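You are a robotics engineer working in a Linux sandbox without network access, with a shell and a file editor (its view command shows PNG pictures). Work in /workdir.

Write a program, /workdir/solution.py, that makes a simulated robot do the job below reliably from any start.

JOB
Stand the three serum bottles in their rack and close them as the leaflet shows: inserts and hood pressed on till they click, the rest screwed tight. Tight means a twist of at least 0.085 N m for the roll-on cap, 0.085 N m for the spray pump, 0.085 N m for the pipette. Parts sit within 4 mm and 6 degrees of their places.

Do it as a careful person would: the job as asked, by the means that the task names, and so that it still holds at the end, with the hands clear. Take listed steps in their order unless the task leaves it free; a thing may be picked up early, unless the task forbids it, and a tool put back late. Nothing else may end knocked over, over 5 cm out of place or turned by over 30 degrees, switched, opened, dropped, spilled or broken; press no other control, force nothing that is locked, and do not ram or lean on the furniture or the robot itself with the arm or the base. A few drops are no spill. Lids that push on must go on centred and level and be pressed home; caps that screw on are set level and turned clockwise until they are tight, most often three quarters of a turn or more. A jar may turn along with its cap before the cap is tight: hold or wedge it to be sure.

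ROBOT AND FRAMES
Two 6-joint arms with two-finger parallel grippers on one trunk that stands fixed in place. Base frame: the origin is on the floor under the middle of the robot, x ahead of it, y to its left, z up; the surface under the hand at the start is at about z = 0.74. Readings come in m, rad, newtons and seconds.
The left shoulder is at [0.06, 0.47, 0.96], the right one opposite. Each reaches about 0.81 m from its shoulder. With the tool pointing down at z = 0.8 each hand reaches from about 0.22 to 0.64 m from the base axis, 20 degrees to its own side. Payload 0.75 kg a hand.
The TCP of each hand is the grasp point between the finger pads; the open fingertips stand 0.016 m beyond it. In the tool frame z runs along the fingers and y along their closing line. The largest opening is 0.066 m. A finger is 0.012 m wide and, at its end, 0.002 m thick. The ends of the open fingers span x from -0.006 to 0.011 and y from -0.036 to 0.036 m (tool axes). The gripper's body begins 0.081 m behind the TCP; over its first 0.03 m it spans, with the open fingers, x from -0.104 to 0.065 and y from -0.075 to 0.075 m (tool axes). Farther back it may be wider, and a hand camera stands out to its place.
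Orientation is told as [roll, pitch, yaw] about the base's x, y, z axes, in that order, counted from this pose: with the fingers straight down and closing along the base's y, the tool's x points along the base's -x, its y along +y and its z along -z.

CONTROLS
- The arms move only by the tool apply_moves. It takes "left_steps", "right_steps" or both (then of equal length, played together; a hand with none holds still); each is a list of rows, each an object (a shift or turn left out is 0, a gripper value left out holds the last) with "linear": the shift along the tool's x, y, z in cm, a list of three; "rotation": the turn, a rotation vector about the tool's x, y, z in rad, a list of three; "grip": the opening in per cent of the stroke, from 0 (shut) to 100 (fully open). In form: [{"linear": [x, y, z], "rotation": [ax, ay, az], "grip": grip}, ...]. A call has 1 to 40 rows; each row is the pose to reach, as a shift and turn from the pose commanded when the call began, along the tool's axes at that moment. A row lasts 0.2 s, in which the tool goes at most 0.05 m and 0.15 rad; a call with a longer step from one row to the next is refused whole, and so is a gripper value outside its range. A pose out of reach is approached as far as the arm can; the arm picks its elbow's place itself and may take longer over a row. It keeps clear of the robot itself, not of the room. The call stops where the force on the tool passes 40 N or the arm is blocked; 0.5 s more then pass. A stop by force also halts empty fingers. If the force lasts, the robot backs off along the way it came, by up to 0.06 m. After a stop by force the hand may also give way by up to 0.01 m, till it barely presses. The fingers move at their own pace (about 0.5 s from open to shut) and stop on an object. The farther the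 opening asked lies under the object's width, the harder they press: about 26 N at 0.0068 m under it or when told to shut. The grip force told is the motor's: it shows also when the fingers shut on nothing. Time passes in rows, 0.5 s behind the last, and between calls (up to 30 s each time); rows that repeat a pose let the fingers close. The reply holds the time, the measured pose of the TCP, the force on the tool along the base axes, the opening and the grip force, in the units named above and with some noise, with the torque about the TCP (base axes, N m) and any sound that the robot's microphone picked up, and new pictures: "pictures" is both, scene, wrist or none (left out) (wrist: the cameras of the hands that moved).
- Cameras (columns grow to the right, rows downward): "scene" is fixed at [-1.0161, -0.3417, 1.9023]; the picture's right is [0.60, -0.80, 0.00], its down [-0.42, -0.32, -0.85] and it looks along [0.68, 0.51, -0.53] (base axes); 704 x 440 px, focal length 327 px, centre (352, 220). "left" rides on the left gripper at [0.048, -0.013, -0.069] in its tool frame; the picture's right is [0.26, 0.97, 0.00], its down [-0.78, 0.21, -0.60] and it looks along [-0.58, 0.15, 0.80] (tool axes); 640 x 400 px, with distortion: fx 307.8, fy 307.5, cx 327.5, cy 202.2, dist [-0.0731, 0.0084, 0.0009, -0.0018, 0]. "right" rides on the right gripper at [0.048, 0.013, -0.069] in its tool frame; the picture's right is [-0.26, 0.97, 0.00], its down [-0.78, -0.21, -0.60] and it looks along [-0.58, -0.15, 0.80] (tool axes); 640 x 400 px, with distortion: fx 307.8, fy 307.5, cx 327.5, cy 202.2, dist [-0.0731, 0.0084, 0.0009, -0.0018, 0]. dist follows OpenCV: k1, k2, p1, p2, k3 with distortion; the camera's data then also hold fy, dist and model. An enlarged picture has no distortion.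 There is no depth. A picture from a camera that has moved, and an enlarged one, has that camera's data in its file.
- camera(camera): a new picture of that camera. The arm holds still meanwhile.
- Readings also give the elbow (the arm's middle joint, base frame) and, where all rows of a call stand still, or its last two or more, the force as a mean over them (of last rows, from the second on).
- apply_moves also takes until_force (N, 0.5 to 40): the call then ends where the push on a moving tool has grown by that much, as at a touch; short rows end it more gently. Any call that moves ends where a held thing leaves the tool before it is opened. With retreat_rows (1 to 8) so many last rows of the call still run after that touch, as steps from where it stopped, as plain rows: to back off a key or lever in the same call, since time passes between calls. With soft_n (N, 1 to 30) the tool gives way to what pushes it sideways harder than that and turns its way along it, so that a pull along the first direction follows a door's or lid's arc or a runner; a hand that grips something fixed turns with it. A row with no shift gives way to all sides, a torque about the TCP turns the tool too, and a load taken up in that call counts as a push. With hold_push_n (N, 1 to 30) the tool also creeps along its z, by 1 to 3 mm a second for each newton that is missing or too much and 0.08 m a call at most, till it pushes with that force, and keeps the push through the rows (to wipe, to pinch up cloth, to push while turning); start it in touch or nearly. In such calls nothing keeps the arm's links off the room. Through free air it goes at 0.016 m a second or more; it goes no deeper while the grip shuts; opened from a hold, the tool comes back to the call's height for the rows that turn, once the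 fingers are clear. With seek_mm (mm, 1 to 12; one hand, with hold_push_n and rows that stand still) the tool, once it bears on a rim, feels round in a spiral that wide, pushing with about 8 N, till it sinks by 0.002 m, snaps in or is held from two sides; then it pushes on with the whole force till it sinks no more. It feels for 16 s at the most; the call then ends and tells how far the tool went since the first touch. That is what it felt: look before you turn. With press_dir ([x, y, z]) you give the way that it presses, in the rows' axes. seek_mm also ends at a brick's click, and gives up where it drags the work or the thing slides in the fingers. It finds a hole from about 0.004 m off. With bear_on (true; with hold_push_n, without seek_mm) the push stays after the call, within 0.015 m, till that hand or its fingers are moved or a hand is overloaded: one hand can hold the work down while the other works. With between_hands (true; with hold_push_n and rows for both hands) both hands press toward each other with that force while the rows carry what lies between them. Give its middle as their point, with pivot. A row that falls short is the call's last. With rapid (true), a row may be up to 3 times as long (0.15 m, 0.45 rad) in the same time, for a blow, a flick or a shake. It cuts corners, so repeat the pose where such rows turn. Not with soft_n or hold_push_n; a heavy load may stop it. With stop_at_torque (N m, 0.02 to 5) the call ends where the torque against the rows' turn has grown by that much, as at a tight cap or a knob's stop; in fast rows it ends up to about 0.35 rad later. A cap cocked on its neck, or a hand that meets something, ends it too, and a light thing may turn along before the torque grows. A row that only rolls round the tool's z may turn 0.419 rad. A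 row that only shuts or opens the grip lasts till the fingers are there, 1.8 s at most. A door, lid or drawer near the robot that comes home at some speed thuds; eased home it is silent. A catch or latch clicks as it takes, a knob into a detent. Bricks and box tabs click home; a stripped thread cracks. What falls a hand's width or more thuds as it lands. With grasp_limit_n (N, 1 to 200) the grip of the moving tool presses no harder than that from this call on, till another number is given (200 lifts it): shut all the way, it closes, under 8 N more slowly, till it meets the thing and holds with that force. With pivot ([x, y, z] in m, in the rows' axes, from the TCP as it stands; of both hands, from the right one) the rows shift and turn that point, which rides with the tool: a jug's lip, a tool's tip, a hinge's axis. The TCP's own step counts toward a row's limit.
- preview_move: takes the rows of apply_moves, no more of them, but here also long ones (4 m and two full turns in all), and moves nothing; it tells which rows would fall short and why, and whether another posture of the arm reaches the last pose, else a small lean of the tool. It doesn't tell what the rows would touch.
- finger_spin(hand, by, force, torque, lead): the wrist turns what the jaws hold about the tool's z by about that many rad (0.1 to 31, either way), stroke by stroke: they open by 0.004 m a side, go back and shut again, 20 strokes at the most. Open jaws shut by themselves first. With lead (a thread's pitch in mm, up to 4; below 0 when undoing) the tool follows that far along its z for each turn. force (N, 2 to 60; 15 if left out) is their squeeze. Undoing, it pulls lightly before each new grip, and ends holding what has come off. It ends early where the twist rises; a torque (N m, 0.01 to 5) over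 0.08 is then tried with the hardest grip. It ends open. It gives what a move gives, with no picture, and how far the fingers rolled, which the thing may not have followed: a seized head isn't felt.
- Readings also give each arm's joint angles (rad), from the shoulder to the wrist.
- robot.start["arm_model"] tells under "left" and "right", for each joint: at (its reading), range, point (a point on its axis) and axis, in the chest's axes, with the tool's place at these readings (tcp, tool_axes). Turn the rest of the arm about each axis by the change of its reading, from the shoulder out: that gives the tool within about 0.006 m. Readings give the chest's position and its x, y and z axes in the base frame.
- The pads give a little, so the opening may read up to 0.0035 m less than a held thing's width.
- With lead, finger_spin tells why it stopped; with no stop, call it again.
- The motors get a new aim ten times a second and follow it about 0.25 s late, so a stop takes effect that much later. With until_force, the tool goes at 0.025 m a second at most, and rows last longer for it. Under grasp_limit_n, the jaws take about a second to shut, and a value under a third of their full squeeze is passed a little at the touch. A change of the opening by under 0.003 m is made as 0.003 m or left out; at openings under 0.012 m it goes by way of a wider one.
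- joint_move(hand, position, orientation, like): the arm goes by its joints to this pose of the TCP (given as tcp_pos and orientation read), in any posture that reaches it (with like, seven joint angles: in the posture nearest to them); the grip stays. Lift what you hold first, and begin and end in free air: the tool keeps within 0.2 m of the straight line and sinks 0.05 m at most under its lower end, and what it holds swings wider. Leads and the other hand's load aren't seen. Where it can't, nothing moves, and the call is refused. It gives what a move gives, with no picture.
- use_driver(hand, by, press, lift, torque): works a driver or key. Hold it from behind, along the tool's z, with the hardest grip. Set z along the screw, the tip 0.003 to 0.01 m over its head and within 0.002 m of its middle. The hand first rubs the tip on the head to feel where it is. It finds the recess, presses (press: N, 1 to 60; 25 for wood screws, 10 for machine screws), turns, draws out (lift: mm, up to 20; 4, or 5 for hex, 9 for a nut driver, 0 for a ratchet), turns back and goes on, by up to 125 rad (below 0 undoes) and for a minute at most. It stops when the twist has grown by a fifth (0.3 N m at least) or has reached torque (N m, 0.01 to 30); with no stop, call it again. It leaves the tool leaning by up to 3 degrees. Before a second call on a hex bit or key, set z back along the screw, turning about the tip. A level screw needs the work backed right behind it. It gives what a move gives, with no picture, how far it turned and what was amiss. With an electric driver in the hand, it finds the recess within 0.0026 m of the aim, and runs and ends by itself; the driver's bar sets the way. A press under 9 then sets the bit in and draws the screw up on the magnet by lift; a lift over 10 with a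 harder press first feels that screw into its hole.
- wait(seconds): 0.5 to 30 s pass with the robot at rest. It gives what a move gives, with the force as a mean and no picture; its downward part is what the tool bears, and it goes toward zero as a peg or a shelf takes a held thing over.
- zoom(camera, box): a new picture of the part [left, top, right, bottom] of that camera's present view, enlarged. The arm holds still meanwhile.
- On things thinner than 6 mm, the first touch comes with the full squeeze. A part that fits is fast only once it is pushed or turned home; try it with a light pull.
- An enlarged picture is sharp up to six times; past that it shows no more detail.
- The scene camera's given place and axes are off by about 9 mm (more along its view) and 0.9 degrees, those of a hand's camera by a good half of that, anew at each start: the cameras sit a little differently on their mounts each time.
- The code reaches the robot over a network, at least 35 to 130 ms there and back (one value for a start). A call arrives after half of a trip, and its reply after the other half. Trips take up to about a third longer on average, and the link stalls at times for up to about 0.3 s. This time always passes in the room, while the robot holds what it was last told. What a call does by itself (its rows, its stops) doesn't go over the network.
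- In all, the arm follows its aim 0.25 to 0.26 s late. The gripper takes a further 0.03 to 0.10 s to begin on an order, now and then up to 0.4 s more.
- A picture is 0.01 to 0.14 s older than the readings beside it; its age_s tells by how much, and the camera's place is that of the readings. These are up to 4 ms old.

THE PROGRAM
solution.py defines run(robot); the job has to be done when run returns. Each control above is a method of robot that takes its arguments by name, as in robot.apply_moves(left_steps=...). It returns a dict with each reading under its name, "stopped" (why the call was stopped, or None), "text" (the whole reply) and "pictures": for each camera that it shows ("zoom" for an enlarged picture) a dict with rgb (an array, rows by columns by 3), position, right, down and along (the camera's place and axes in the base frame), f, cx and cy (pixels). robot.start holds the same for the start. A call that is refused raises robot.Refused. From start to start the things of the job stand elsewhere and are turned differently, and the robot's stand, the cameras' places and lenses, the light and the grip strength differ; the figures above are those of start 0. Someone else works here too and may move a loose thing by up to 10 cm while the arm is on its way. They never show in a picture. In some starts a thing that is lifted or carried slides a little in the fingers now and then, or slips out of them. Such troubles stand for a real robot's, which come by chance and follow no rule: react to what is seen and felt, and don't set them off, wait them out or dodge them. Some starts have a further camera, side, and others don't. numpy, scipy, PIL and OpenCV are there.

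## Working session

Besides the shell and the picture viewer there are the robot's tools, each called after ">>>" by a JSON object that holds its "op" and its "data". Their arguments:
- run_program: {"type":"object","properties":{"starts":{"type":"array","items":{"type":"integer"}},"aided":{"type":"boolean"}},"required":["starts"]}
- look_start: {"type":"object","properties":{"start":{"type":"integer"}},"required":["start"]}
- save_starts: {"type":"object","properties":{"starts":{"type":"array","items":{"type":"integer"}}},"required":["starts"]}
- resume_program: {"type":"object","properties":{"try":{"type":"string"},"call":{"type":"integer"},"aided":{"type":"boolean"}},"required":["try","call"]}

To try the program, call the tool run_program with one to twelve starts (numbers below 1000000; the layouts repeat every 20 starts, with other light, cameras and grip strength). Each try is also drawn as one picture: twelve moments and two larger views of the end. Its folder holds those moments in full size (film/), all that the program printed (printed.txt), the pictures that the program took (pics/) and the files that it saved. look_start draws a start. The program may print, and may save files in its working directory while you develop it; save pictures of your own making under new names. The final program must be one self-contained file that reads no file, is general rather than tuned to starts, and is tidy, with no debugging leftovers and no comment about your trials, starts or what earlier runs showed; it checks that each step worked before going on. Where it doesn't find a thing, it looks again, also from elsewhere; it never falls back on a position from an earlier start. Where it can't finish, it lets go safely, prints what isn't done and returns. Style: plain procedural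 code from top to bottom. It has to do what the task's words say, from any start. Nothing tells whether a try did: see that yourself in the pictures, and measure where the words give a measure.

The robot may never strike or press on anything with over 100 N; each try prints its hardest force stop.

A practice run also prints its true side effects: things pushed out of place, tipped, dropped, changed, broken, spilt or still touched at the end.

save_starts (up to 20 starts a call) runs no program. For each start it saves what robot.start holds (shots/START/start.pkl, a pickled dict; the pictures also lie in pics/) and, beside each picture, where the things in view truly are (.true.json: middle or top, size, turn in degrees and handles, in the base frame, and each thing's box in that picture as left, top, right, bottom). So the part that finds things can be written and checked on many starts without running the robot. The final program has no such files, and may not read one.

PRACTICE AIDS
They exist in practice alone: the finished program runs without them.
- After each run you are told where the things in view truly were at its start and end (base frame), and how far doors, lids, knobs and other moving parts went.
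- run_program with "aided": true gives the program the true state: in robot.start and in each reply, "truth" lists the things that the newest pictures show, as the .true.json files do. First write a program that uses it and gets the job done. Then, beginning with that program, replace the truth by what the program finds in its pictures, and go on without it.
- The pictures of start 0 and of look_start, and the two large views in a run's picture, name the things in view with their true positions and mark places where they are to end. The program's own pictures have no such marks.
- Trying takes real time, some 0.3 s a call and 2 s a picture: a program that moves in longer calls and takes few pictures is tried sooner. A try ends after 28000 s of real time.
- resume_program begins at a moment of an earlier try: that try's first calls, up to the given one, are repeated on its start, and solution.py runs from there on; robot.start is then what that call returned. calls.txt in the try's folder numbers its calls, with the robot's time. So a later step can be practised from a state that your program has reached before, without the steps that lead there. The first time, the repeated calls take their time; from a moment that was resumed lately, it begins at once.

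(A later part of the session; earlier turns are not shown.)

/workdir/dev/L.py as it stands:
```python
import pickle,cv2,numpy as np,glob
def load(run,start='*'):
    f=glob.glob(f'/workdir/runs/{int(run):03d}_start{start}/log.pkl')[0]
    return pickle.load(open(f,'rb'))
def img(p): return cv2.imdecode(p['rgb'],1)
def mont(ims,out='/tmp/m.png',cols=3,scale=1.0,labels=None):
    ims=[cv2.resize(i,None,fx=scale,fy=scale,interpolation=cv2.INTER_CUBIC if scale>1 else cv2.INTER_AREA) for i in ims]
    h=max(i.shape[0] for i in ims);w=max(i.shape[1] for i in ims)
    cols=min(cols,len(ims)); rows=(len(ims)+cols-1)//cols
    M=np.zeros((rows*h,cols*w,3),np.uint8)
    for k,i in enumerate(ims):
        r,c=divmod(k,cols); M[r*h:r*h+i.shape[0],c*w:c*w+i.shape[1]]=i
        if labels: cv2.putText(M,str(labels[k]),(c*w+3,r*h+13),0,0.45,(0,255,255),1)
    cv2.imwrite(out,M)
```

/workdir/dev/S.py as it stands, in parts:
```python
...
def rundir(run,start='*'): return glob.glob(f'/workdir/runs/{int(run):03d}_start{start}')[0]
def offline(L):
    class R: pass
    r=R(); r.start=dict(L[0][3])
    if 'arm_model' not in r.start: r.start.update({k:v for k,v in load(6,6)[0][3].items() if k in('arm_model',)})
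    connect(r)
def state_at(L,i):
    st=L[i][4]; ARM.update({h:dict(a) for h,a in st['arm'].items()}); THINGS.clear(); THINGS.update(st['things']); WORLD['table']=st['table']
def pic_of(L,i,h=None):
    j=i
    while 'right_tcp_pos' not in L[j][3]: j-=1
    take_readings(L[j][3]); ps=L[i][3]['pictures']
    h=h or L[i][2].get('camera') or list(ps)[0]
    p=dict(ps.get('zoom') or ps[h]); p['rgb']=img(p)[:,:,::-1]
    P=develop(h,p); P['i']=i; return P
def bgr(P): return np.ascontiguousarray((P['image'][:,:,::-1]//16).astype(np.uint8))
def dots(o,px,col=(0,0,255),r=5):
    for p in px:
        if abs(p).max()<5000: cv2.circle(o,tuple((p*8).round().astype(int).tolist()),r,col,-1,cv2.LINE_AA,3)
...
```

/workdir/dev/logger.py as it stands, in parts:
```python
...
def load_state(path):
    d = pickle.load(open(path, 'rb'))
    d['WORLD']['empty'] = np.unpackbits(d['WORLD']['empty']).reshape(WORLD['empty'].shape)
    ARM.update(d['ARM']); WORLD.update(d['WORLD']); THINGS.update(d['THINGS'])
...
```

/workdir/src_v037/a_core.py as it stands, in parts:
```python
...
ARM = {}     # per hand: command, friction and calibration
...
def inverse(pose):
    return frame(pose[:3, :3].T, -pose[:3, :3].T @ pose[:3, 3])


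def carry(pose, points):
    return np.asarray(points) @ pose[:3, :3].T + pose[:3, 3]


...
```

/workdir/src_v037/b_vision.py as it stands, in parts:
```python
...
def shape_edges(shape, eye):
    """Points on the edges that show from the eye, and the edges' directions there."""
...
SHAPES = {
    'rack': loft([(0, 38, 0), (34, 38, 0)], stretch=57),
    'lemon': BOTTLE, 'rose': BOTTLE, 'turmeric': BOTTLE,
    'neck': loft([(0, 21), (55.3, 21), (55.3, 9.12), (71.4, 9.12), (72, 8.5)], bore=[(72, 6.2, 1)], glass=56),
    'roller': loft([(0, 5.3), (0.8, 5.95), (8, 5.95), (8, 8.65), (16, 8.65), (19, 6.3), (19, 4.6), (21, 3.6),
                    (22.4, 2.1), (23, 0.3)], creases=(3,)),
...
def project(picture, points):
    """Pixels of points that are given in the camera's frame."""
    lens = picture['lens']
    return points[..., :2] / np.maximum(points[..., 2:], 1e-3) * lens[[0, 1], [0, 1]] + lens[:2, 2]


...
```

```bash
cd /workdir/dev; cat > q2.py <<'EOF'
from S import *
L=load(38,106); offline(L); load_state(glob.glob(rundir(38,106)+'/st_turmeric_59*')[0])
out=[]
for i in (700,703,706,713):
    j=i
    while not (L[j][0]=='zoom'): j-=1
    k=j+1
    state_at(L,k); P=pic_of(L,j); a=ARM[P['hand']]; o=bgr(P)
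    C=inverse(a['mount'])@a['grip']; dots(o,project(P,carry(C,shape_edges(SHAPES['turmeric'],inverse(C)[:3,3])[0])),r=9)
    out.append(o); print(j,L[j][1][-30:],a['grip'][:3,2],a['grip'][:3,3]*1000)
cv2.imwrite('/tmp/a.png',np.vstack([np.hstack(out[:2]),np.hstack(out[2:])]))
EOF
python3 q2.py
```

```text
700 etch/pick/measure_held/enlarge [ 0.31  0.01 -0.95] [-11.59  -0.84  48.28]
703 n/measure/measure_held/enlarge [ 0.31 -0.   -0.95] [-11.6   -0.11  48.2 ]
706 n/measure/measure_held/enlarge [ 0.37  0.   -0.93] [-14.5    0.05  45.81]
713 n/measure/measure_held/enlarge [ 0.4   0.01 -0.92] [-18.11  -1.2   46.03]
```

View /tmp/a.png

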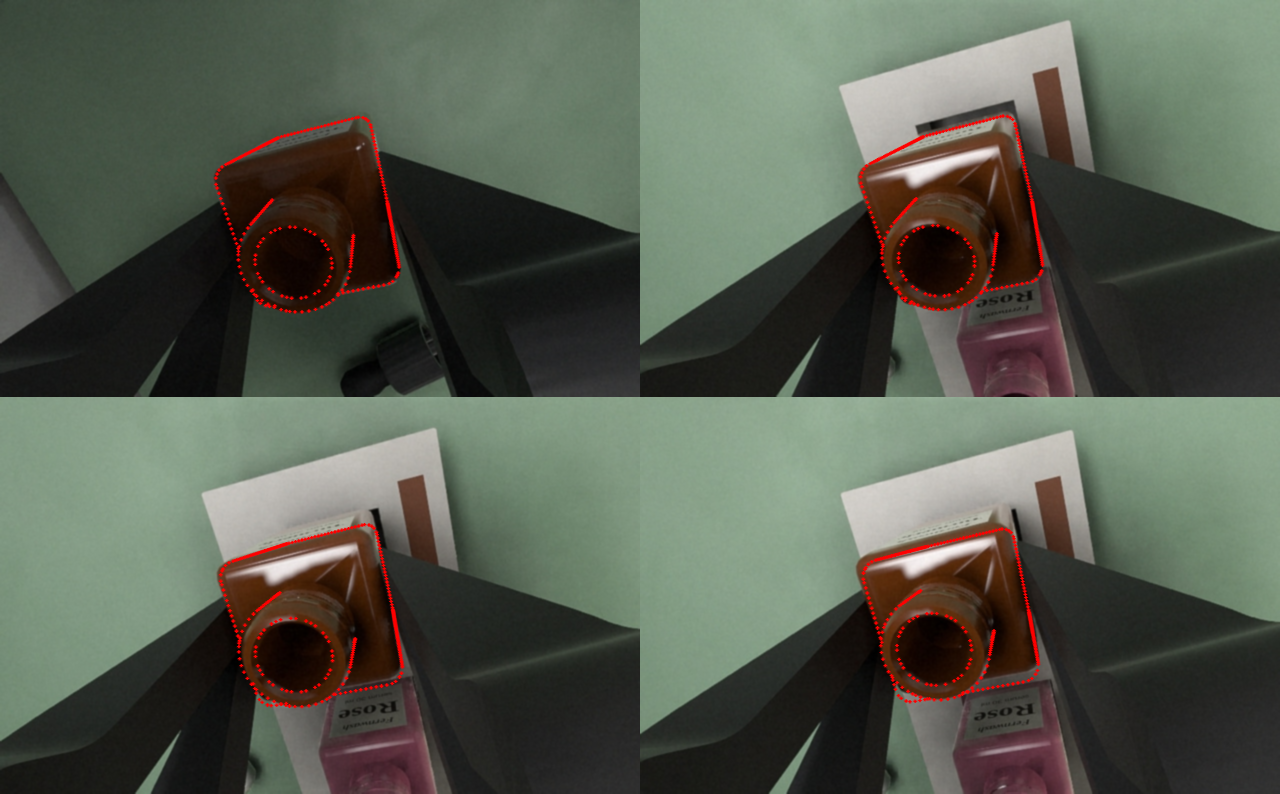

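```bash
cd /workdir; ls; wc -l src/*.py; cat build.py
```

```text
build.py
dev
lay.py
mont.py
pics
runs
shots
solution.py
src
src_v030
src_v035
src_v036
src_v037
start0
   317 src/a_core.py
   428 src/b_vision.py
   271 src/c_motion.py
    96 src/d_calibrate.py
   272 src/e_find.py
   221 src/f_handle.py
   445 src/g_steps.py
   206 src/h_close.py
  2256 total
import sys,glob
parts=[open(f).read() for f in sorted(glob.glob('/workdir/src/[a-y]_*.py'))]
src=''.join(parts)
for f in sys.argv[1:]: src+='\n\n'+open('/workdir/dev/'+f).read()
open('/workdir/solution.py','w').write(src)
ctx5: run 030: start 3 whole job OK (25 min real, 1004 calls). Bottles catch 18.4 mm above home when >0.6 off centre (invisible step) -> must get below 14 before letting go.
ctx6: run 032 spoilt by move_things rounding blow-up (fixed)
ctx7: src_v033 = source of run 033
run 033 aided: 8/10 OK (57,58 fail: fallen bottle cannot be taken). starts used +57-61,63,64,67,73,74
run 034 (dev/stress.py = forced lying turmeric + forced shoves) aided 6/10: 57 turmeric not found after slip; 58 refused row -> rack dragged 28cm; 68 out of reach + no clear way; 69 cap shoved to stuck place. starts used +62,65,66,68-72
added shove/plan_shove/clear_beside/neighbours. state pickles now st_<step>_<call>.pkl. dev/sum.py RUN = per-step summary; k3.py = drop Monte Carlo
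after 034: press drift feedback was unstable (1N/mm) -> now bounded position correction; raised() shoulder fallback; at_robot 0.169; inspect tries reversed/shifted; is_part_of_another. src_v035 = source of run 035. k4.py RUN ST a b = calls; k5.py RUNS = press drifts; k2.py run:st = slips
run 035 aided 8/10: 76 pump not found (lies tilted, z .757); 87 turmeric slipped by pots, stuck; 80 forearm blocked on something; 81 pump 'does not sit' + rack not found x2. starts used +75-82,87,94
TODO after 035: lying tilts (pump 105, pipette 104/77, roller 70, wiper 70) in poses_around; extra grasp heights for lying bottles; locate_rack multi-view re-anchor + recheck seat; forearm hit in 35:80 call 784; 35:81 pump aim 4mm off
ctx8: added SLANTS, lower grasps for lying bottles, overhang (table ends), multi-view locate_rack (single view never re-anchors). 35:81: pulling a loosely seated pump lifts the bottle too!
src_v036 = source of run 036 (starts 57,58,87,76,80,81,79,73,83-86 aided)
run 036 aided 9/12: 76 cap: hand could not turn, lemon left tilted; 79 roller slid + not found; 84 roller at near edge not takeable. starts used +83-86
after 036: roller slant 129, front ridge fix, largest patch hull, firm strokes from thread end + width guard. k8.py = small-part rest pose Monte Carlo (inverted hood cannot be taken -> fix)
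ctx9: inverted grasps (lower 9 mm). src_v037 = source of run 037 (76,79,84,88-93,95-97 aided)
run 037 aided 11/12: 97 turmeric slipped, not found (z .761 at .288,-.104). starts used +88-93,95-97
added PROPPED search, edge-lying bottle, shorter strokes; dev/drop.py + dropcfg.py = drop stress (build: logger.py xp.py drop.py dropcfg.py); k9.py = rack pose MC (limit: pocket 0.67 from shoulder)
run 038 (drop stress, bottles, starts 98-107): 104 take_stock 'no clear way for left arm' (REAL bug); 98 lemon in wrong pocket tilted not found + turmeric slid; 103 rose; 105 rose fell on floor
```

```bash
cd /workdir; cat src/a_core.py src/b_vision.py
```

```text
"""Stands three serum bottles in their rack and closes them as the leaflet shows.

The arms are first calibrated on the rack. Every thing is then found and
measured by fitting its model to the hand cameras' pictures, and every step is
checked by eye or by feel before the next one begins.
"""
from itertools import product

import cv2
import numpy as np
from scipy import ndimage
from scipy.optimize import least_squares
from scipy.spatial.transform import Rotation

MM = 0.001
UP = np.array([0.0, 0.0, 1.0])
HANDS = ('right', 'left')
SIDE = {'right': 1, 'left': -1}
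TOOL_DOWN = np.diag([-1.0, 1.0, -1.0])
UPPER_ARM = np.array([0.06, 0.0, 0.3])
FOREARM = 0.3
WRIST_TO_TCP = 0.1997
STROKE = 0.066
JOINT_LOW = np.array([-3.0, -1.75, 0.3, -2.9, -1.75, -3.03])
JOINT_HIGH = np.array([3.0, 1.21, 2.9, 2.9, 2.12, 3.03])
STIFFNESS = np.array([43.0, 265.0, 227.0, 10.4, 37.0, 10.4])   # N m per rad

LINK = {}    # the robot, its latest readings and what it has heard
ARM = {}     # per hand: command, friction and calibration
WORLD = {}   # the table's height and the map of what stands on it
THINGS = {}  # name -> pose (4 x 4) of the things that lie or stand somewhere


class Trouble(Exception):
    """A step has not gone as it should."""


# ---------------------------------------------------------------- geometry

def unit(v):
    return v / np.maximum(np.linalg.norm(v, axis=-1, keepdims=True), 1e-12)


def rot(vector):
    return cv2.Rodrigues(np.asarray(vector, float))[0]


def rotvec(matrix):
    return Rotation.from_matrix(matrix).as_rotvec()


def rot_y(a):
    c, s = np.cos(a), np.sin(a)
    return np.array([[c, 0, s], [0, 1, 0], [-s, 0, c]])


def rot_z(a):
    c, s = np.cos(a), np.sin(a)
    return np.array([[c, -s, 0], [s, c, 0], [0, 0, 1]])


def frame(turn=np.eye(3), place=(0, 0, 0)):
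    pose = np.eye(4)
    pose[:3, :3], pose[:3, 3] = turn, place
    return pose


def inverse(pose):
    return frame(pose[:3, :3].T, -pose[:3, :3].T @ pose[:3, 3])


def carry(pose, points):
    return np.asarray(points) @ pose[:3, :3].T + pose[:3, 3]


def shifted(pose, shift):
    return frame(pose[:3, :3], pose[:3, 3] + shift)


def nudged(pose, step):
    """The pose after a shift and a turn about its own origin, both in the outer axes."""
    return frame(rot(step[3:]) @ pose[:3, :3], pose[:3, 3] + step[:3])


def gap(goal, pose):
    """The step that takes pose to goal."""
    return np.r_[goal[:3, 3] - pose[:3, 3], rotvec(goal[:3, :3] @ pose[:3, :3].T)]


def angle(a, b):
    return np.arctan2(np.linalg.norm(np.cross(a, b)), np.dot(a, b))


def heading(vector):
    return np.arctan2(vector[1], vector[0])


def turn_onto(a, b):
    """The least turn that takes direction a to direction b."""
    return rot(unit(np.cross(a, b)) * angle(a, b))


# -------------------------------------------------------------- kinematics

def chain(hand, q):
    """The elbow, the wrist and the tool's pose at these joint angles."""
    waist = rot_z(q[0])
    fore = waist @ rot_y(q[1] + q[2])
    turn = fore @ rot_z(q[3]) @ rot_y(q[4]) @ rot_z(q[5])
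    elbow = ARM[hand]['shoulder'] + waist @ rot_y(q[1]) @ UPPER_ARM
    wrist = elbow + fore[:, 2] * FOREARM
    return elbow, wrist, frame(turn, wrist + turn[:, 2] * WRIST_TO_TCP)


def forward(hand, q):
    return chain(hand, q)[2]


def jacobian(hand, q):
    elbow, wrist, tool = chain(hand, q)
    side = rot_z(q[0])[:, 1]
    fore = rot_z(q[0]) @ rot_y(q[1] + q[2]) @ rot_z(q[3])
    axes = np.array([UP, side, side, fore[:, 2], fore[:, 1], tool[:3, 2]])
    points = np.array([ARM[hand]['shoulder']] * 2 + [elbow] + [wrist] * 3)
    return np.vstack([np.cross(axes, tool[:3, 3] - points).T, axes.T])


def postures(hand, pose):
    """Both wrist postures that give this tool pose, whatever the joints' ranges."""
    w = pose[:3, 3] - pose[:3, 2] * WRIST_TO_TCP - ARM[hand]['shoulder']
    upper, offset = np.linalg.norm(UPPER_ARM), np.arctan2(UPPER_ARM[0], UPPER_ARM[2])
    cosine = (w @ w - upper ** 2 - FOREARM ** 2) / (2 * upper * FOREARM)
    if abs(cosine) > 1:
        return []
    bend = np.arccos(cosine)
    lean = (np.arctan2(np.hypot(w[0], w[1]), w[2]) - offset
            - np.arctan2(FOREARM * np.sin(bend), upper + FOREARM * np.cos(bend)))
    m = (rot_z(heading(w)) @ rot_y(lean + bend + offset)).T @ pose[:3, :3]
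    return [np.array([heading(w), lean, bend + offset, np.arctan2(s * m[1, 2], s * m[0, 2]),
                      s * np.arccos(np.clip(m[2, 2], -1, 1)), np.arctan2(s * m[2, 1], -s * m[2, 0])])
            for s in (1, -1)]


def in_range(q):
    return bool(np.all(q > JOINT_LOW) and np.all(q < JOINT_HIGH))


def solve(hand, pose, like):
    """The joint readings, nearest to like, at which the tool truly has this pose."""
    options = [q - ARM[hand]['offset'] for q in postures(hand, pose)]
    return min(options, key=lambda q: np.abs(q - like).sum()) if options else None


def true_tool(hand, q=None):
    return forward(hand, (ARM[hand]['q'] if q is None else q) + ARM[hand]['offset'])


def true_camera(hand, q=None):
    return true_tool(hand, q) @ ARM[hand]['mount']


def drawn_mount(hand):
    """The hand camera's pose in the tool frame, as the robot's data sheet gives it."""
    s = SIDE[hand]
    u, _, v = np.linalg.svd([[-0.256 * s, -0.7758, -0.5767], [0.9667, -0.2054 * s, -0.1527 * s],
                             [0.0, -0.5966, 0.8025]])
    return frame(u @ v, (0.048, 0.0128 * s, -0.0695))


# ---------------------------------------------------------------- the robot

def take_readings(reply):
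    LINK['reply'] = reply
    for hand in HANDS:
        arm, s = ARM[hand], SIDE[hand]
        q = np.array(reply[hand + '_joint angles'])[[0, 1, 3, 4, 5, 6]] * [s, 1, 1, s, 1, s]
        turn = Rotation.from_euler('xyz', reply[hand + '_orientation']).as_matrix() @ TOOL_DOWN
        weights = np.array([1, 1, 1, 0.2, 0.2, 0.2]) / 0.0001
        jac = jacobian(hand, q) * weights[:, None]
        miss = gap(frame(turn, reply[hand + '_tcp_pos']), forward(hand, q)) * weights
        arm['q'] = q + np.linalg.solve(jac.T @ jac + np.eye(6) / 0.001 ** 2, jac.T @ miss)
        arm['width'] = reply[hand + '_grip_width']
        arm['force'] = np.array(reply.get(hand + '_mean force', reply[hand + '_ft_force']))  # debug


def call(name, **arguments):
    try:
        reply = getattr(LINK['robot'], name)(**arguments)
    except LINK['robot'].Refused as refusal:
        raise Trouble('the robot refused %s: %s' % (name, refusal))
    if 'right_tcp_pos' in reply:
        take_readings(reply)
    LINK['heard'] += ' ' + str(reply.get('heard') or '')
    return reply


def connect(robot):
    for store in (LINK, ARM, WORLD, THINGS):
        store.clear()
    LINK.update(robot=robot, heard='')
    WORLD.update(table=0.74, ends=(-0.6, 0.6), placed=[], screwed=set(), last_seen={}, chance=np.random.default_rng(1),
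                 heights=np.full(MAP_SIZE[::-1], 0.24, np.float32),
                 empty=np.zeros((len(MAP_LEVELS), *MAP_SIZE[::-1]), np.uint8))
    for hand in HANDS:
        shoulder = np.add(robot.start['chest position'], robot.start['arm_model'][hand]['point'][1])
        ARM[hand] = dict(shoulder=shoulder, offset=np.zeros(6), mount=drawn_mount(hand), command=None,
                         sag=np.array([0, -12, -8, 0, 0, 0]) * 0.001,
                         drag=np.array([3, 13, 7, 2.5, 2.5, 3]) * 0.001,
                         doubt=np.tile(np.diag([0.006, 0.002]) ** 2, (6, 1, 1)),
                         finger_margin=0.1, held=None)
    take_readings(robot.start)


def anchor(hand):
    """Makes the arm's command known again, by ordering the pose that it stands in."""
    arm, s = ARM[hand], SIDE[hand]
    q = arm['q'] + arm['sag']
    pose = forward(hand, q)
    like = np.insert(q * [s, 1, 1, s, 1, s], 2, 0)
    call('joint_move', hand=hand, position=pose[:3, 3].tolist(), like=like.tolist(),
         orientation=Rotation.from_matrix(pose[:3, :3] @ TOOL_DOWN).as_euler('xyz').tolist())
    arm['command'] = q


def play(hand, commands, opening=None, **options):
    """Sends joint commands as rows, and returns the last reply."""
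    arm, short = ARM[hand], []
    for a, b in zip([arm['command']] + commands, commands):
        step = gap(forward(hand, b), forward(hand, a))
        count = 1 + int(max(np.linalg.norm(step[:3]) / 0.042, np.linalg.norm(step[3:]) / 0.135))
        short += [a + (b - a) * k / count for k in range(1, count + 1)]
    for first in range(0, len(short), 40):
        batch = short[first:first + 40]
        back = inverse(forward(hand, arm['command']))
        steps = [back @ forward(hand, q) for q in batch]
        rows = [{'linear': (s[:3, 3] * 100).tolist(), 'rotation': rotvec(s[:3, :3]).tolist()} for s in steps]
        if opening is not None:
            rows[0]['grip'] = float(np.clip(opening / STROKE * 100, 0, 100))
        reply = call('apply_moves', **{hand + '_steps': rows}, **options)
        arm['command'] = arm['q'].copy() if reply['stopped'] else batch[-1]
        if arm['held'] and arm['width'] < arm['held_width'] - 5 * MM:
            name, arm['held'] = arm['held'], None
            WORLD['last_seen'][name] = true_tool(hand)[:2, 3]
            raise Trouble('the %s has slipped out of the fingers' % name)
        if reply['stopped']:
            note('stopped', reply['stopped'])
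            break
        if 'out of reach' in reply['text']:
            anchor(hand)
            raise Trouble('the %s arm could not go where it was sent' % hand)
    return reply


def learn_friction(hand, goal, way, moved):
    """Updates how far each joint sags and trails, from where it has come to rest."""
    arm = ARM[hand]
    for j in range(6):
        doubt = arm['doubt'][j]
        doubt[0, 0] += (0.02 * np.abs(moved[1:5]).max()) ** 2 + 0.0007 ** 2
        if abs(way[j]) > 0.9:
            h = np.array([1, way[j]])
            gain = doubt @ h / (h @ doubt @ h + 0.003 ** 2)
            miss = np.clip(goal[j] - arm['q'][j], -0.02, 0.02)
            arm['sag'][j] = np.clip(arm['sag'][j] + gain[0] * miss, -0.045, 0.03)
            arm['drag'][j] = np.clip(arm['drag'][j] + gain[1] * miss, 0.001, 0.025)
            arm['doubt'][j] = doubt - np.outer(gain, h @ doubt)


def follow(hand, path, push=None, aside=0, **options):
    """Moves along joint readings, leading each joint by its sag and its friction.

    With push the tool is in touch, and the joints are led further to bear down with that force.
    aside is a further force, as a vector.
    """
    arm = ARM[hand]
    begin, way, commands = arm['q'], np.zeros(6), []
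    lead = arm['sag'] + (aside - UP * (push or 0)) @ jacobian(hand, begin)[:3] / STIFFNESS
    for before, q in zip([begin] + list(path), path):
        way = np.clip(way + (q - before) / 0.0015, -1, 1)
        commands.append(q + lead + arm['drag'] * way)
    reply = play(hand, commands + [commands[-1], path[-1] + lead], **options)
    if push is None and not reply['stopped']:
        learn_friction(hand, path[-1], way, path[-1] - begin)
    return reply


def joint_path(hand, start, goal, pace=1.0):
    """A straight way in the joints that begins and ends gently."""
    count = 1
    while True:
        shares = (1 - np.cos(np.linspace(0, np.pi, count + 1))) / 2
        path = [start + (goal - start) * u for u in shares]
        poses = [forward(hand, q) for q in path]
        steps = np.array([gap(b, a) for a, b in zip(poses, poses[1:])])
        excess = max(np.linalg.norm(steps[:, :3], axis=1).max() / 0.03,
                     np.linalg.norm(steps[:, 3:], axis=1).max() / 0.11) / pace
        if excess <= 1:
            return path[1:]
        count = max(count + 1, int(count * excess))


def line_path(hand, start, goal, step=0.008):
    """A straight way of the tool from these joint readings to a true pose, or None."""
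    pose = true_tool(hand, start)
    whole = gap(goal, pose)
    count = int(max(np.linalg.norm(whole[:3]) / step, np.linalg.norm(whole[3:]) / 0.06)) + 1
    path = [start]
    for k in range(1, count + 1):
        q = solve(hand, nudged(pose, whole * k / count), path[-1])
        if q is None or np.abs(q - path[-1]).max() > 0.3:
            return None
        path.append(q)
    return path[1:]


def set_fingers(hand, opening, **options):
    return play(hand, [ARM[hand]['command']] * 3, opening, **options)


# ------------------------------------------------------------------ shapes

def loft(rings, bore=(), creases=(), glass=0, stretch=0):
    """A solid given by rings (height, half width[, corner radius]) in mm, from the bottom up.

    bore lists further circles (height, radius, facing) that show from above or below, and creases
    the rings whose whole edge shows. Up to the height glass it is clear; stretch lengthens it along x.
    """
    rings = np.array([(r[0], r[1], r[-1]) for r in rings], float) * MM
    around = (np.arange(48) + 0.5) * 2 * np.pi / 48
    spokes = np.c_[np.cos(around), np.sin(around)]
    mesh = np.array([np.c_[spokes * corner + np.sign(spokes) * (half - corner + np.array([stretch * MM, 0])),
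                           np.full(48, z)] for z, half, corner in rings])
    after = np.roll(mesh, -1, axis=1)
    normals = unit(np.cross(after[1:] - mesh[:-1], mesh[1:] - after[:-1]))
    return dict(rings=rings, mesh=mesh, normals=normals, creases=creases, glass=glass * MM, stretch=stretch * MM,
                height=rings[-1, 0], radius=rings[:, 1].max(), middle=UP * (rings[-1, 0] + glass * MM) / 2,
                bore=np.array(bore, float).reshape(-1, 3) * [MM, MM, 1])


def depth_in(shape, points):
    """How far these points, given in the shape's frame, lie inside it."""
    z, half, corner = shape['rings'].T
    z = z + np.arange(len(z)) * 1e-9
    half, corner = np.interp(points[..., 2], z, half), np.interp(points[..., 2], z, corner)
    a, b = np.abs(points[..., 0]) - half - shape['stretch'] + corner, np.abs(points[..., 1]) - half + corner
    sideways = corner - np.hypot(np.maximum(a, 0), np.maximum(b, 0)) - np.minimum(np.maximum(a, b), 0)
    return np.minimum(sideways, np.minimum(points[..., 2] - z[0], z[-1] - points[..., 2]))


def hidden_by(shape, eye, points):
    """Which points the shape hides from the eye; all in the shape's frame."""
    along = np.r_[0.4, 0.8, 1.4, 2.2, np.arange(3, 30, 1.5), np.arange(30, 110, 3)] * MM
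    rays = points[:, None] + unit(eye - points)[:, None] * along[:, None]
    return (depth_in(shape, rays) > 0.15 * MM).any(axis=1)


def shape_edges(shape, eye):
    """Points on the edges that show from the eye, and the edges' directions there."""
    mesh = shape['mesh']
    after = np.roll(mesh, -1, axis=1)
    facing = np.sum(shape['normals'] * (eye - mesh[:-1]), axis=2) > 0
    before = np.roll(facing, 1, axis=1)
    upright = facing != before
    starts, ends = [mesh[:-1][upright]], [mesh[1:][upright]]
    below = np.vstack([np.full(mesh.shape[1], eye[2] < 0), facing])
    above = np.vstack([facing, np.full(mesh.shape[1], eye[2] > shape['height'])])
    level = (above != below) | np.isin(np.arange(len(mesh)), shape['creases'])[:, None] & above
< truncated lines 368-462 >
...e[:, 1:-1], slope[:, 2:]
    places = steps[3:-3] + np.clip(0.25 * (a - c) / np.minimum(a - 2 * b + c, -1e-6), -0.5, 0.5)
    return steps[3:-3], strengths * (b >= a) * (b >= c), places


def nearest_edges(steps, strengths, places):
    """How far along each normal the nearest clear edge lies, and how strong it is."""
    best = (np.minimum(strengths, 0.25) * np.exp(-(steps / steps[-1]) ** 2)).argmax(axis=1)
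    return places[np.arange(len(best)), best], strengths[np.arange(len(best)), best]


def pixel_rates(picture, points, normals):
    """How fast each edge moves along its normal as its point moves in the camera's frame."""
    across = normals * picture['lens'][[0, 1], [0, 1]] / points[:, 2:]
    return np.c_[across, -np.sum(across * points[:, :2], axis=1) / points[:, 2]]


# Sections of a finger: z, lowest x, highest x and thickness, in the tool frame.
FINGER = np.array([(-81, -20, 20, 22), (-60, -29, 28, 22), (-45, -24, 29, 22), (-35, -20.5, 20, 21),
                   (-12, -12, 14.2, 14.7), (16, -2.2, 8.6, 2.3)]) * MM
FINGER_LINES = np.array([[(-2.14, 0.09, 14), (-16.28, 4.06, -25)], [(0.5, -0.04, 16), (7.5, -0.04, 15.94)],
                         [(8.71, 2.82, 14), (13.94, 14.15, -12)]]) * MM


def finger_corners(width, side):
    return np.array([[(x, side * (width / 2 + y), z) for x in (low, high) for y in (0, thick)]
                     for z, low, high, thick in FINGER])


def finger_mask(picture):
    """Per pixel: 0 clear of the fingers, 1 near their outline, 2 well inside it."""
    arm = ARM[picture['hand']]
    if picture.get('finger_margin') != arm['finger_margin']:
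        mask = np.zeros(picture['image'].shape[:2], np.uint8)
        for side in (-1, 1):
            pixels = project(picture, carry(inverse(arm['mount']), finger_corners(picture['width'], side)[1:]))
            for pair in zip(pixels, pixels[1:]):
                cv2.fillConvexPoly(mask, cv2.convexHull(np.clip(np.vstack(pair), -2e4, 2e4).astype(np.int32)), 1)
        margin = arm['finger_margin'] * picture['lens'][0, 0]
        outside, inside = (cv2.distanceTransform(m, cv2.DIST_L2, 3) for m in (1 - mask, mask))
        picture.update(fingers=(outside < margin).astype(np.uint8) + (inside > margin), finger_margin=arm['finger_margin'])
    return picture['fingers']


def behind_finger(picture, points):
    """Which points, given in the camera's frame, a finger hides."""
    shares = np.linspace(0.02, 0.105, 44)[:, None] / np.linalg.norm(points, axis=1)
    rays = carry(ARM[picture['hand']]['mount'], points * np.minimum(shares, 1)[..., None])
    low, high, thick = (np.interp(rays[..., 2], FINGER[:, 0], FINGER[:, k]) for k in (1, 2, 3))
    across = np.abs(rays[..., 1]) - picture['width'] / 2
    return ((rays[..., 2] < FINGER[-1, 0]) & (rays[..., 0] > low) & (rays[..., 0] < high)
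            & (across > 0.8 * MM) & (across < thick)).any(axis=0)


def in_view(picture, points, pixels):
    """Which points, given in the camera's frame, show clear of the fingers and the border."""
    height, width = picture['image'].shape[:2]
    inside = (points[:, 2] > 0.02) & (pixels > 6).all(axis=1) & (pixels < (width - 7, height - 7)).all(axis=1)
    cover = value_at(finger_mask(picture), pixels)
    near = (np.linalg.norm(points, axis=1) < 0.105) & (cover == 2)
    if near.any():
        near[near] = ~behind_finger(picture, points[near])
    return inside & ((cover == 0) | near)


def value_at(image, pixels):
    index = np.clip(pixels + 0.5, 0, np.array(image.shape[1::-1]) - 1).astype(int)
    return image[index[..., 1], index[..., 0]]


def finger_edges(width):
    shares = np.linspace(0, 1, 14)[:, None]
    points, runs = [], []
    for side in (-1, 1):
        for a, b in FINGER_LINES:
            points.append((a + (b - a) * shares + [0, width / 2, 0]) * [1, side, 1])
            runs.append(np.tile(unit(b - a) * [1, side, 1], (len(shares), 1)))
    return np.vstack(points), np.vstack(runs)


# ----------------------------------------------------------------- colours

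TABLE, PALE, BLACK, YELLOW, PINK, BROWN, BLUE, OTHER, UNSEEN = range(9)
# log(red / green) and log(blue / green), counted from the table's own colour
HUES = [(TABLE, 0.02, 0.01), (TABLE, -0.05, -0.04), (PALE, 0.18, 0.15), (PALE, 0.2, 0.04), (PALE, 0.08, 0.22),
        (YELLOW, 0.24, -0.36), (YELLOW, 0.3, -0.65), (YELLOW, 0.4, -1.1), (PINK, 0.4, 0.22), (PINK, 0.7, 0.3),
        (BROWN, 0.38, -0.1), (BROWN, 0.62, -0.28), (BLUE, -0.2, 0.36), (BLUE, -0.6, 0.6), (OTHER, -0.26, -0.42),
        (OTHER, 0.05, -0.3)]


def tints(picture):
    logs = np.log(picture['image'] / np.float32(16) + 6)
    return np.dstack([logs[..., 0] - logs[..., 1], logs[..., 2] - logs[..., 1], logs[..., 1]])


def learn_table_colour(hand, pictures):
    """Takes the commonest colour below the hand for the table's."""
    xs, ys = np.meshgrid(np.arange(0.3, 0.58, 0.004), np.arange(-0.5, 0.2, 0.004))
    places = np.c_[xs.ravel(), ys.ravel(), np.full(xs.size, WORLD['table'])]
    found = []
    for picture in pictures:
        points = carry(inverse(camera_of(picture)), places)
        pixels = project(picture, points)
        found.append(value_at(tints(picture), pixels)[in_view(picture, points, pixels)])
    found = np.vstack(found)
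    colour = np.median(found, axis=0)
    for _ in range(5):
        distance = np.linalg.norm((found - colour) * [1, 1, 0.2], axis=1)
        colour = np.median(found[distance <= np.percentile(distance, 50)], axis=0)
    ARM[hand]['table_colour'] = colour.astype(np.float32)


def colours(picture):
    """The colour class of each pixel."""
    if 'colours' not in picture:
        tint = tints(picture) - ARM[picture['hand']]['table_colour']
        some = tint[::6, ::6][(finger_mask(picture)[::6, ::6] == 0) & (tint[::6, ::6, 2] > -0.8)]
        cast = np.zeros(3, np.float32)
        for radius in (0.13, 0.1, 0.07, 0.05):
            alike = some[np.linalg.norm((some - cast)[:, :2], axis=1) < radius]
            cast = np.median(alike, axis=0) if len(alike) > 200 else cast
        tint -= cast
        distances = [(tint[..., 0] - u) ** 2 + (tint[..., 1] - v) ** 2 for _, u, v in HUES]
        labels = np.array([hue[0] for hue in HUES], np.uint8)[np.argmin(distances, axis=0)]
        labels[(tint[..., 2] < -0.85) & (labels == PALE) | (tint[..., 2] < -1.3) & (labels == TABLE)] = BLACK
        picture['colours'] = labels
    labels = picture['colours'].copy()
    labels[finger_mask(picture) > 0] = UNSEEN
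    return labels


def camera_of(picture):
    return true_camera(picture['hand'], picture['q'])


def from_above(picture, image, corner, step, size, outside):
    """The image as it falls on a level plane: rows run along y and columns along x from a corner."""
    to_camera = inverse(camera_of(picture))
    mapping = picture['lens'] @ np.c_[to_camera[:3, :2] * step, carry(to_camera, corner)]
    view = cv2.warpPerspective(image, mapping, size, flags=cv2.INTER_NEAREST | cv2.WARP_INVERSE_MAP,
                               borderValue=outside)
    view[mapping[2, 0] * np.arange(size[0]) + mapping[2, 1] * np.arange(size[1])[:, None] + mapping[2, 2] < 0.02] = outside
    return view


# ------------------------------------------------------------ fitting models

def compare_edges(picture, camera, pose, points, runs, reach, screens):
    """Compares a model's edges with a picture; screens are the (shape, pose) of things in the way.

    Gives the points that show, how their pixels move as they move, and the edges found near them.
    """
    to_camera = inverse(camera) @ pose
    seen = carry(to_camera, points)
    pixels, normals = edge_normals(picture, seen, runs @ to_camera[:3, :3].T)
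    shows = in_view(picture, seen, pixels) if len(points) else np.zeros(0, bool)
    for shape, place in screens:
        if shows.any():
            back = inverse(place)
            shows[shows] = ~screened(shape, carry(back, camera[:3, 3]), carry(back @ pose, points[shows]))
    if shows.sum() < 5:
        return None
    rates = pixel_rates(picture, seen[shows], normals[shows]) @ to_camera[:3, :3]
    return points[shows], rates, edges_along(picture, pixels[shows], normals[shows], reach)


def screened(shape, eye, points):
    """Which points a shape that stands apart hides from the eye; all in the shape's frame."""
    middle = UP * shape['height'] / 2
    radius = np.linalg.norm([shape['radius'] + shape['stretch'], shape['radius'], middle[2]])
    ways, lengths = unit(points - eye), np.linalg.norm(points - eye, axis=1)
    along = ways @ (middle - eye)
    hit = np.linalg.norm(eye + ways * along[:, None] - middle, axis=1) < radius
    along = np.minimum(along[hit, None] + np.arange(-radius, radius, 3 * MM), lengths[hit, None] - 2 * MM)
    hit[hit] = (depth_in(shape, eye + ways[hit, None] * along[..., None]) > -0.7 * MM).any(axis=1)
    return hit


def boldest_step(sightings, doubts, state):
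    """The step, out of many tried, that lays the model on the strongest edges."""
    rates, merits = [], []
    for rate, (steps, strengths, _), _ in sightings:
        merit = ndimage.maximum_filter1d(np.minimum(strengths, 0.12), 1 + 2 * (len(steps) // 24), axis=1)
        merit = cv2.resize(ndimage.gaussian_filter1d(merit, len(steps) / 30, axis=1), (41, len(merit)))
        merits.append(np.pad(merit - merit.mean(axis=1, keepdims=True), ((0, 0), (1, 1)))[::2])
        rates.append(rate[::2, :6] / steps[-1] * 20)
    rates, merits = np.vstack(rates), np.vstack(merits)
    size = np.minimum(doubts[:6], 12 / (np.sqrt(np.mean(rates ** 2, axis=0)) + 1e-9))
    best = np.zeros(6)
    for share in (1, 0.4, 0.15):
        trials = best + np.r_[np.zeros((1, 6)), WORLD['chance'].normal(size=(500, 6))] * size * share
        scores = merits[np.arange(len(merits)), np.clip(trials @ rates.T + 21.5, 0, 42).astype(int)].mean(axis=1)
        best = trials[np.argmax(scores - 0.0005 * np.sum(((state[:6] + trials) / doubts[:6]) ** 2, axis=1))]
    return np.r_[best, np.zeros(len(state) - 6)]


def closest_step(sightings, doubts, state):
    """The step that lays the model on its nearest edges."""
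    rates, misses, weights = [], [], []
    for rate, edges, scale in sightings:
        miss, strength = nearest_edges(*edges)
        noise = max(0.35 * edges[0][-1] - 0.2, 0.15 * MM * scale)
        rates.append(rate / noise)
        misses.append(miss / noise)
        weights.append(np.clip((strength - 0.012) / 0.05, 0, 1) * min(0.5, 60 / len(miss)))
    rates, misses, weights = np.vstack(rates), np.concatenate(misses), np.concatenate(weights)
    step = np.zeros(len(state))
    for _ in range(6):
        trust = weights / (1 + ((misses - rates @ step) / 2) ** 2) ** 2
        step = np.linalg.solve(rates.T @ (rates * trust[:, None]) + np.diag(doubts ** -2),
                               rates.T @ (trust * misses) - state / doubts ** 2)
    return step


def fit_pose(views, edges_of, pose, spread, centre, bold=(), close=(2, 1.4, 1, 0.7, 0.6), slack=0.5, screens=()):
    """Fits a model's pose to the edges in these (picture, camera pose) views.

    spread tells how far the pose may be off along and about its own axes through centre. bold and
    close tell how far the edges are sought in each round, and slack how far a camera may be off (mm).
    Gives the pose and the share of its edges that were met.
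    """
    doubts = np.r_[spread, np.full(3 * len(views), slack * MM)] + 1e-7
    state = np.zeros(len(doubts))
    for reach, stepper in [(r, boldest_step) for r in bold] + [(r, closest_step) for r in close]:
        sightings = []
        for k, (picture, camera) in enumerate(views):
            own = slice(6 + 3 * k, 9 + 3 * k)
            camera = shifted(camera, -pose[:3, :3] @ state[own])
            eye = carry(inverse(pose), camera[:3, 3])
            scale = picture['lens'][0, 0] / np.linalg.norm(eye - centre)
            found = compare_edges(picture, camera, pose, *edges_of(eye), np.clip(reach * MM * scale, 2, 60), screens)
            if found:
                points, rate, edges = found
                rates = np.zeros((len(points), len(state)))
                rates[:, :3], rates[:, 3:6], rates[:, own] = rate, np.cross(points - centre, rate), rate
                sightings.append((rates, edges, scale))
        if not sightings:
            return pose, 0.0
        step = stepper(sightings, doubts, state)
        state += step
        pose = pose @ frame(rot(step[3:6]), step[:3] + centre - rot(step[3:6]) @ centre)
    met = [(strength > 0.025) & (np.abs(miss) < max(0.8, 0.45 * MM * scale))
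           for _, edges, scale in sightings for miss, strength in [nearest_edges(*edges)]]
    return pose, sum(m.sum() for m in met) / max(sum(len(m) for m in met), 30)


def rack_edges(eye):
    return RACK_EDGES[:, :3], RACK_EDGES[:, 3:]


def rack_pattern(turn, step):
    """Weights for the pale plate and its three stripes, as seen from above."""
    span = np.arange(-0.12, 0.1201, step)
    xs, ys = np.meshgrid(span, span)
    x, y = xs * np.cos(turn) + ys * np.sin(turn), ys * np.cos(turn) - xs * np.sin(turn)
    beyond = np.maximum(np.abs(x) - RACK_LENGTH / 2, np.abs(y) - RACK_WIDTH / 2)
    stripes = [(np.abs(x - at) < 0.021) & (np.abs(y - STRIPE_Y) < 0.005) for at in POCKET_X.values()]
    pockets = np.any([(np.abs(x - at) < 0.016) & (np.abs(y) < 0.016) for at in POCKET_X.values()], axis=0)
    plate, rim = (beyond < 0) & ~np.any(stripes, axis=0) & ~pockets, (beyond > 0.003) & (beyond < 0.018)
    return [(plate / plate.sum() - 0.8 * rim / rim.sum()).astype(np.float32)] + [
        (0.3 * stripe / stripe.sum()).astype(np.float32) for stripe in stripes]


def spot_rack(picture, near=None):
    """The rack's pose as this one picture shows it, and the share of its edges that were met."""
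    step, top = 0.003, WORLD['table'] + RACK_HEIGHT
    if near is None:
        corner, size, turns = np.array([0.15, -0.65, top]), (220, 330), np.radians(np.arange(0, 360, 6))
    else:
        corner, size = np.array([near[0, 3] - 0.2, near[1, 3] - 0.2, top]), (134, 134)
        turns = heading(near[:3, 0]) + np.radians(np.arange(-15, 16, 3))
    view = from_above(picture, colours(picture), corner, step, size, UNSEEN)
    layers = [(view == colour).astype(np.float32) for colour in (PALE, YELLOW, PINK, BROWN)]
    best = (0, None)
    for turn in turns:
        score = sum(cv2.filter2D(layer, -1, weights, borderType=cv2.BORDER_CONSTANT)
                    for layer, weights in zip(layers, rack_pattern(turn, step)))
        row, column = np.unravel_index(score.argmax(), score.shape)
        if score[row, column] > best[0]:
            best = score[row, column], frame(rot_z(turn), corner + [column * step, row * step, -RACK_HEIGHT])
    if best[0] < 0.5:
        return None, 0
    return fit_pose([(picture, camera_of(picture))], rack_edges, best[1], [0.02, 0.02, 0.03, 0.15, 0.15, 0.1],
                    UP * RACK_HEIGHT, close=(8, 6, 5, 4, 3, 2, 1.5, 1, 1), slack=0)
```

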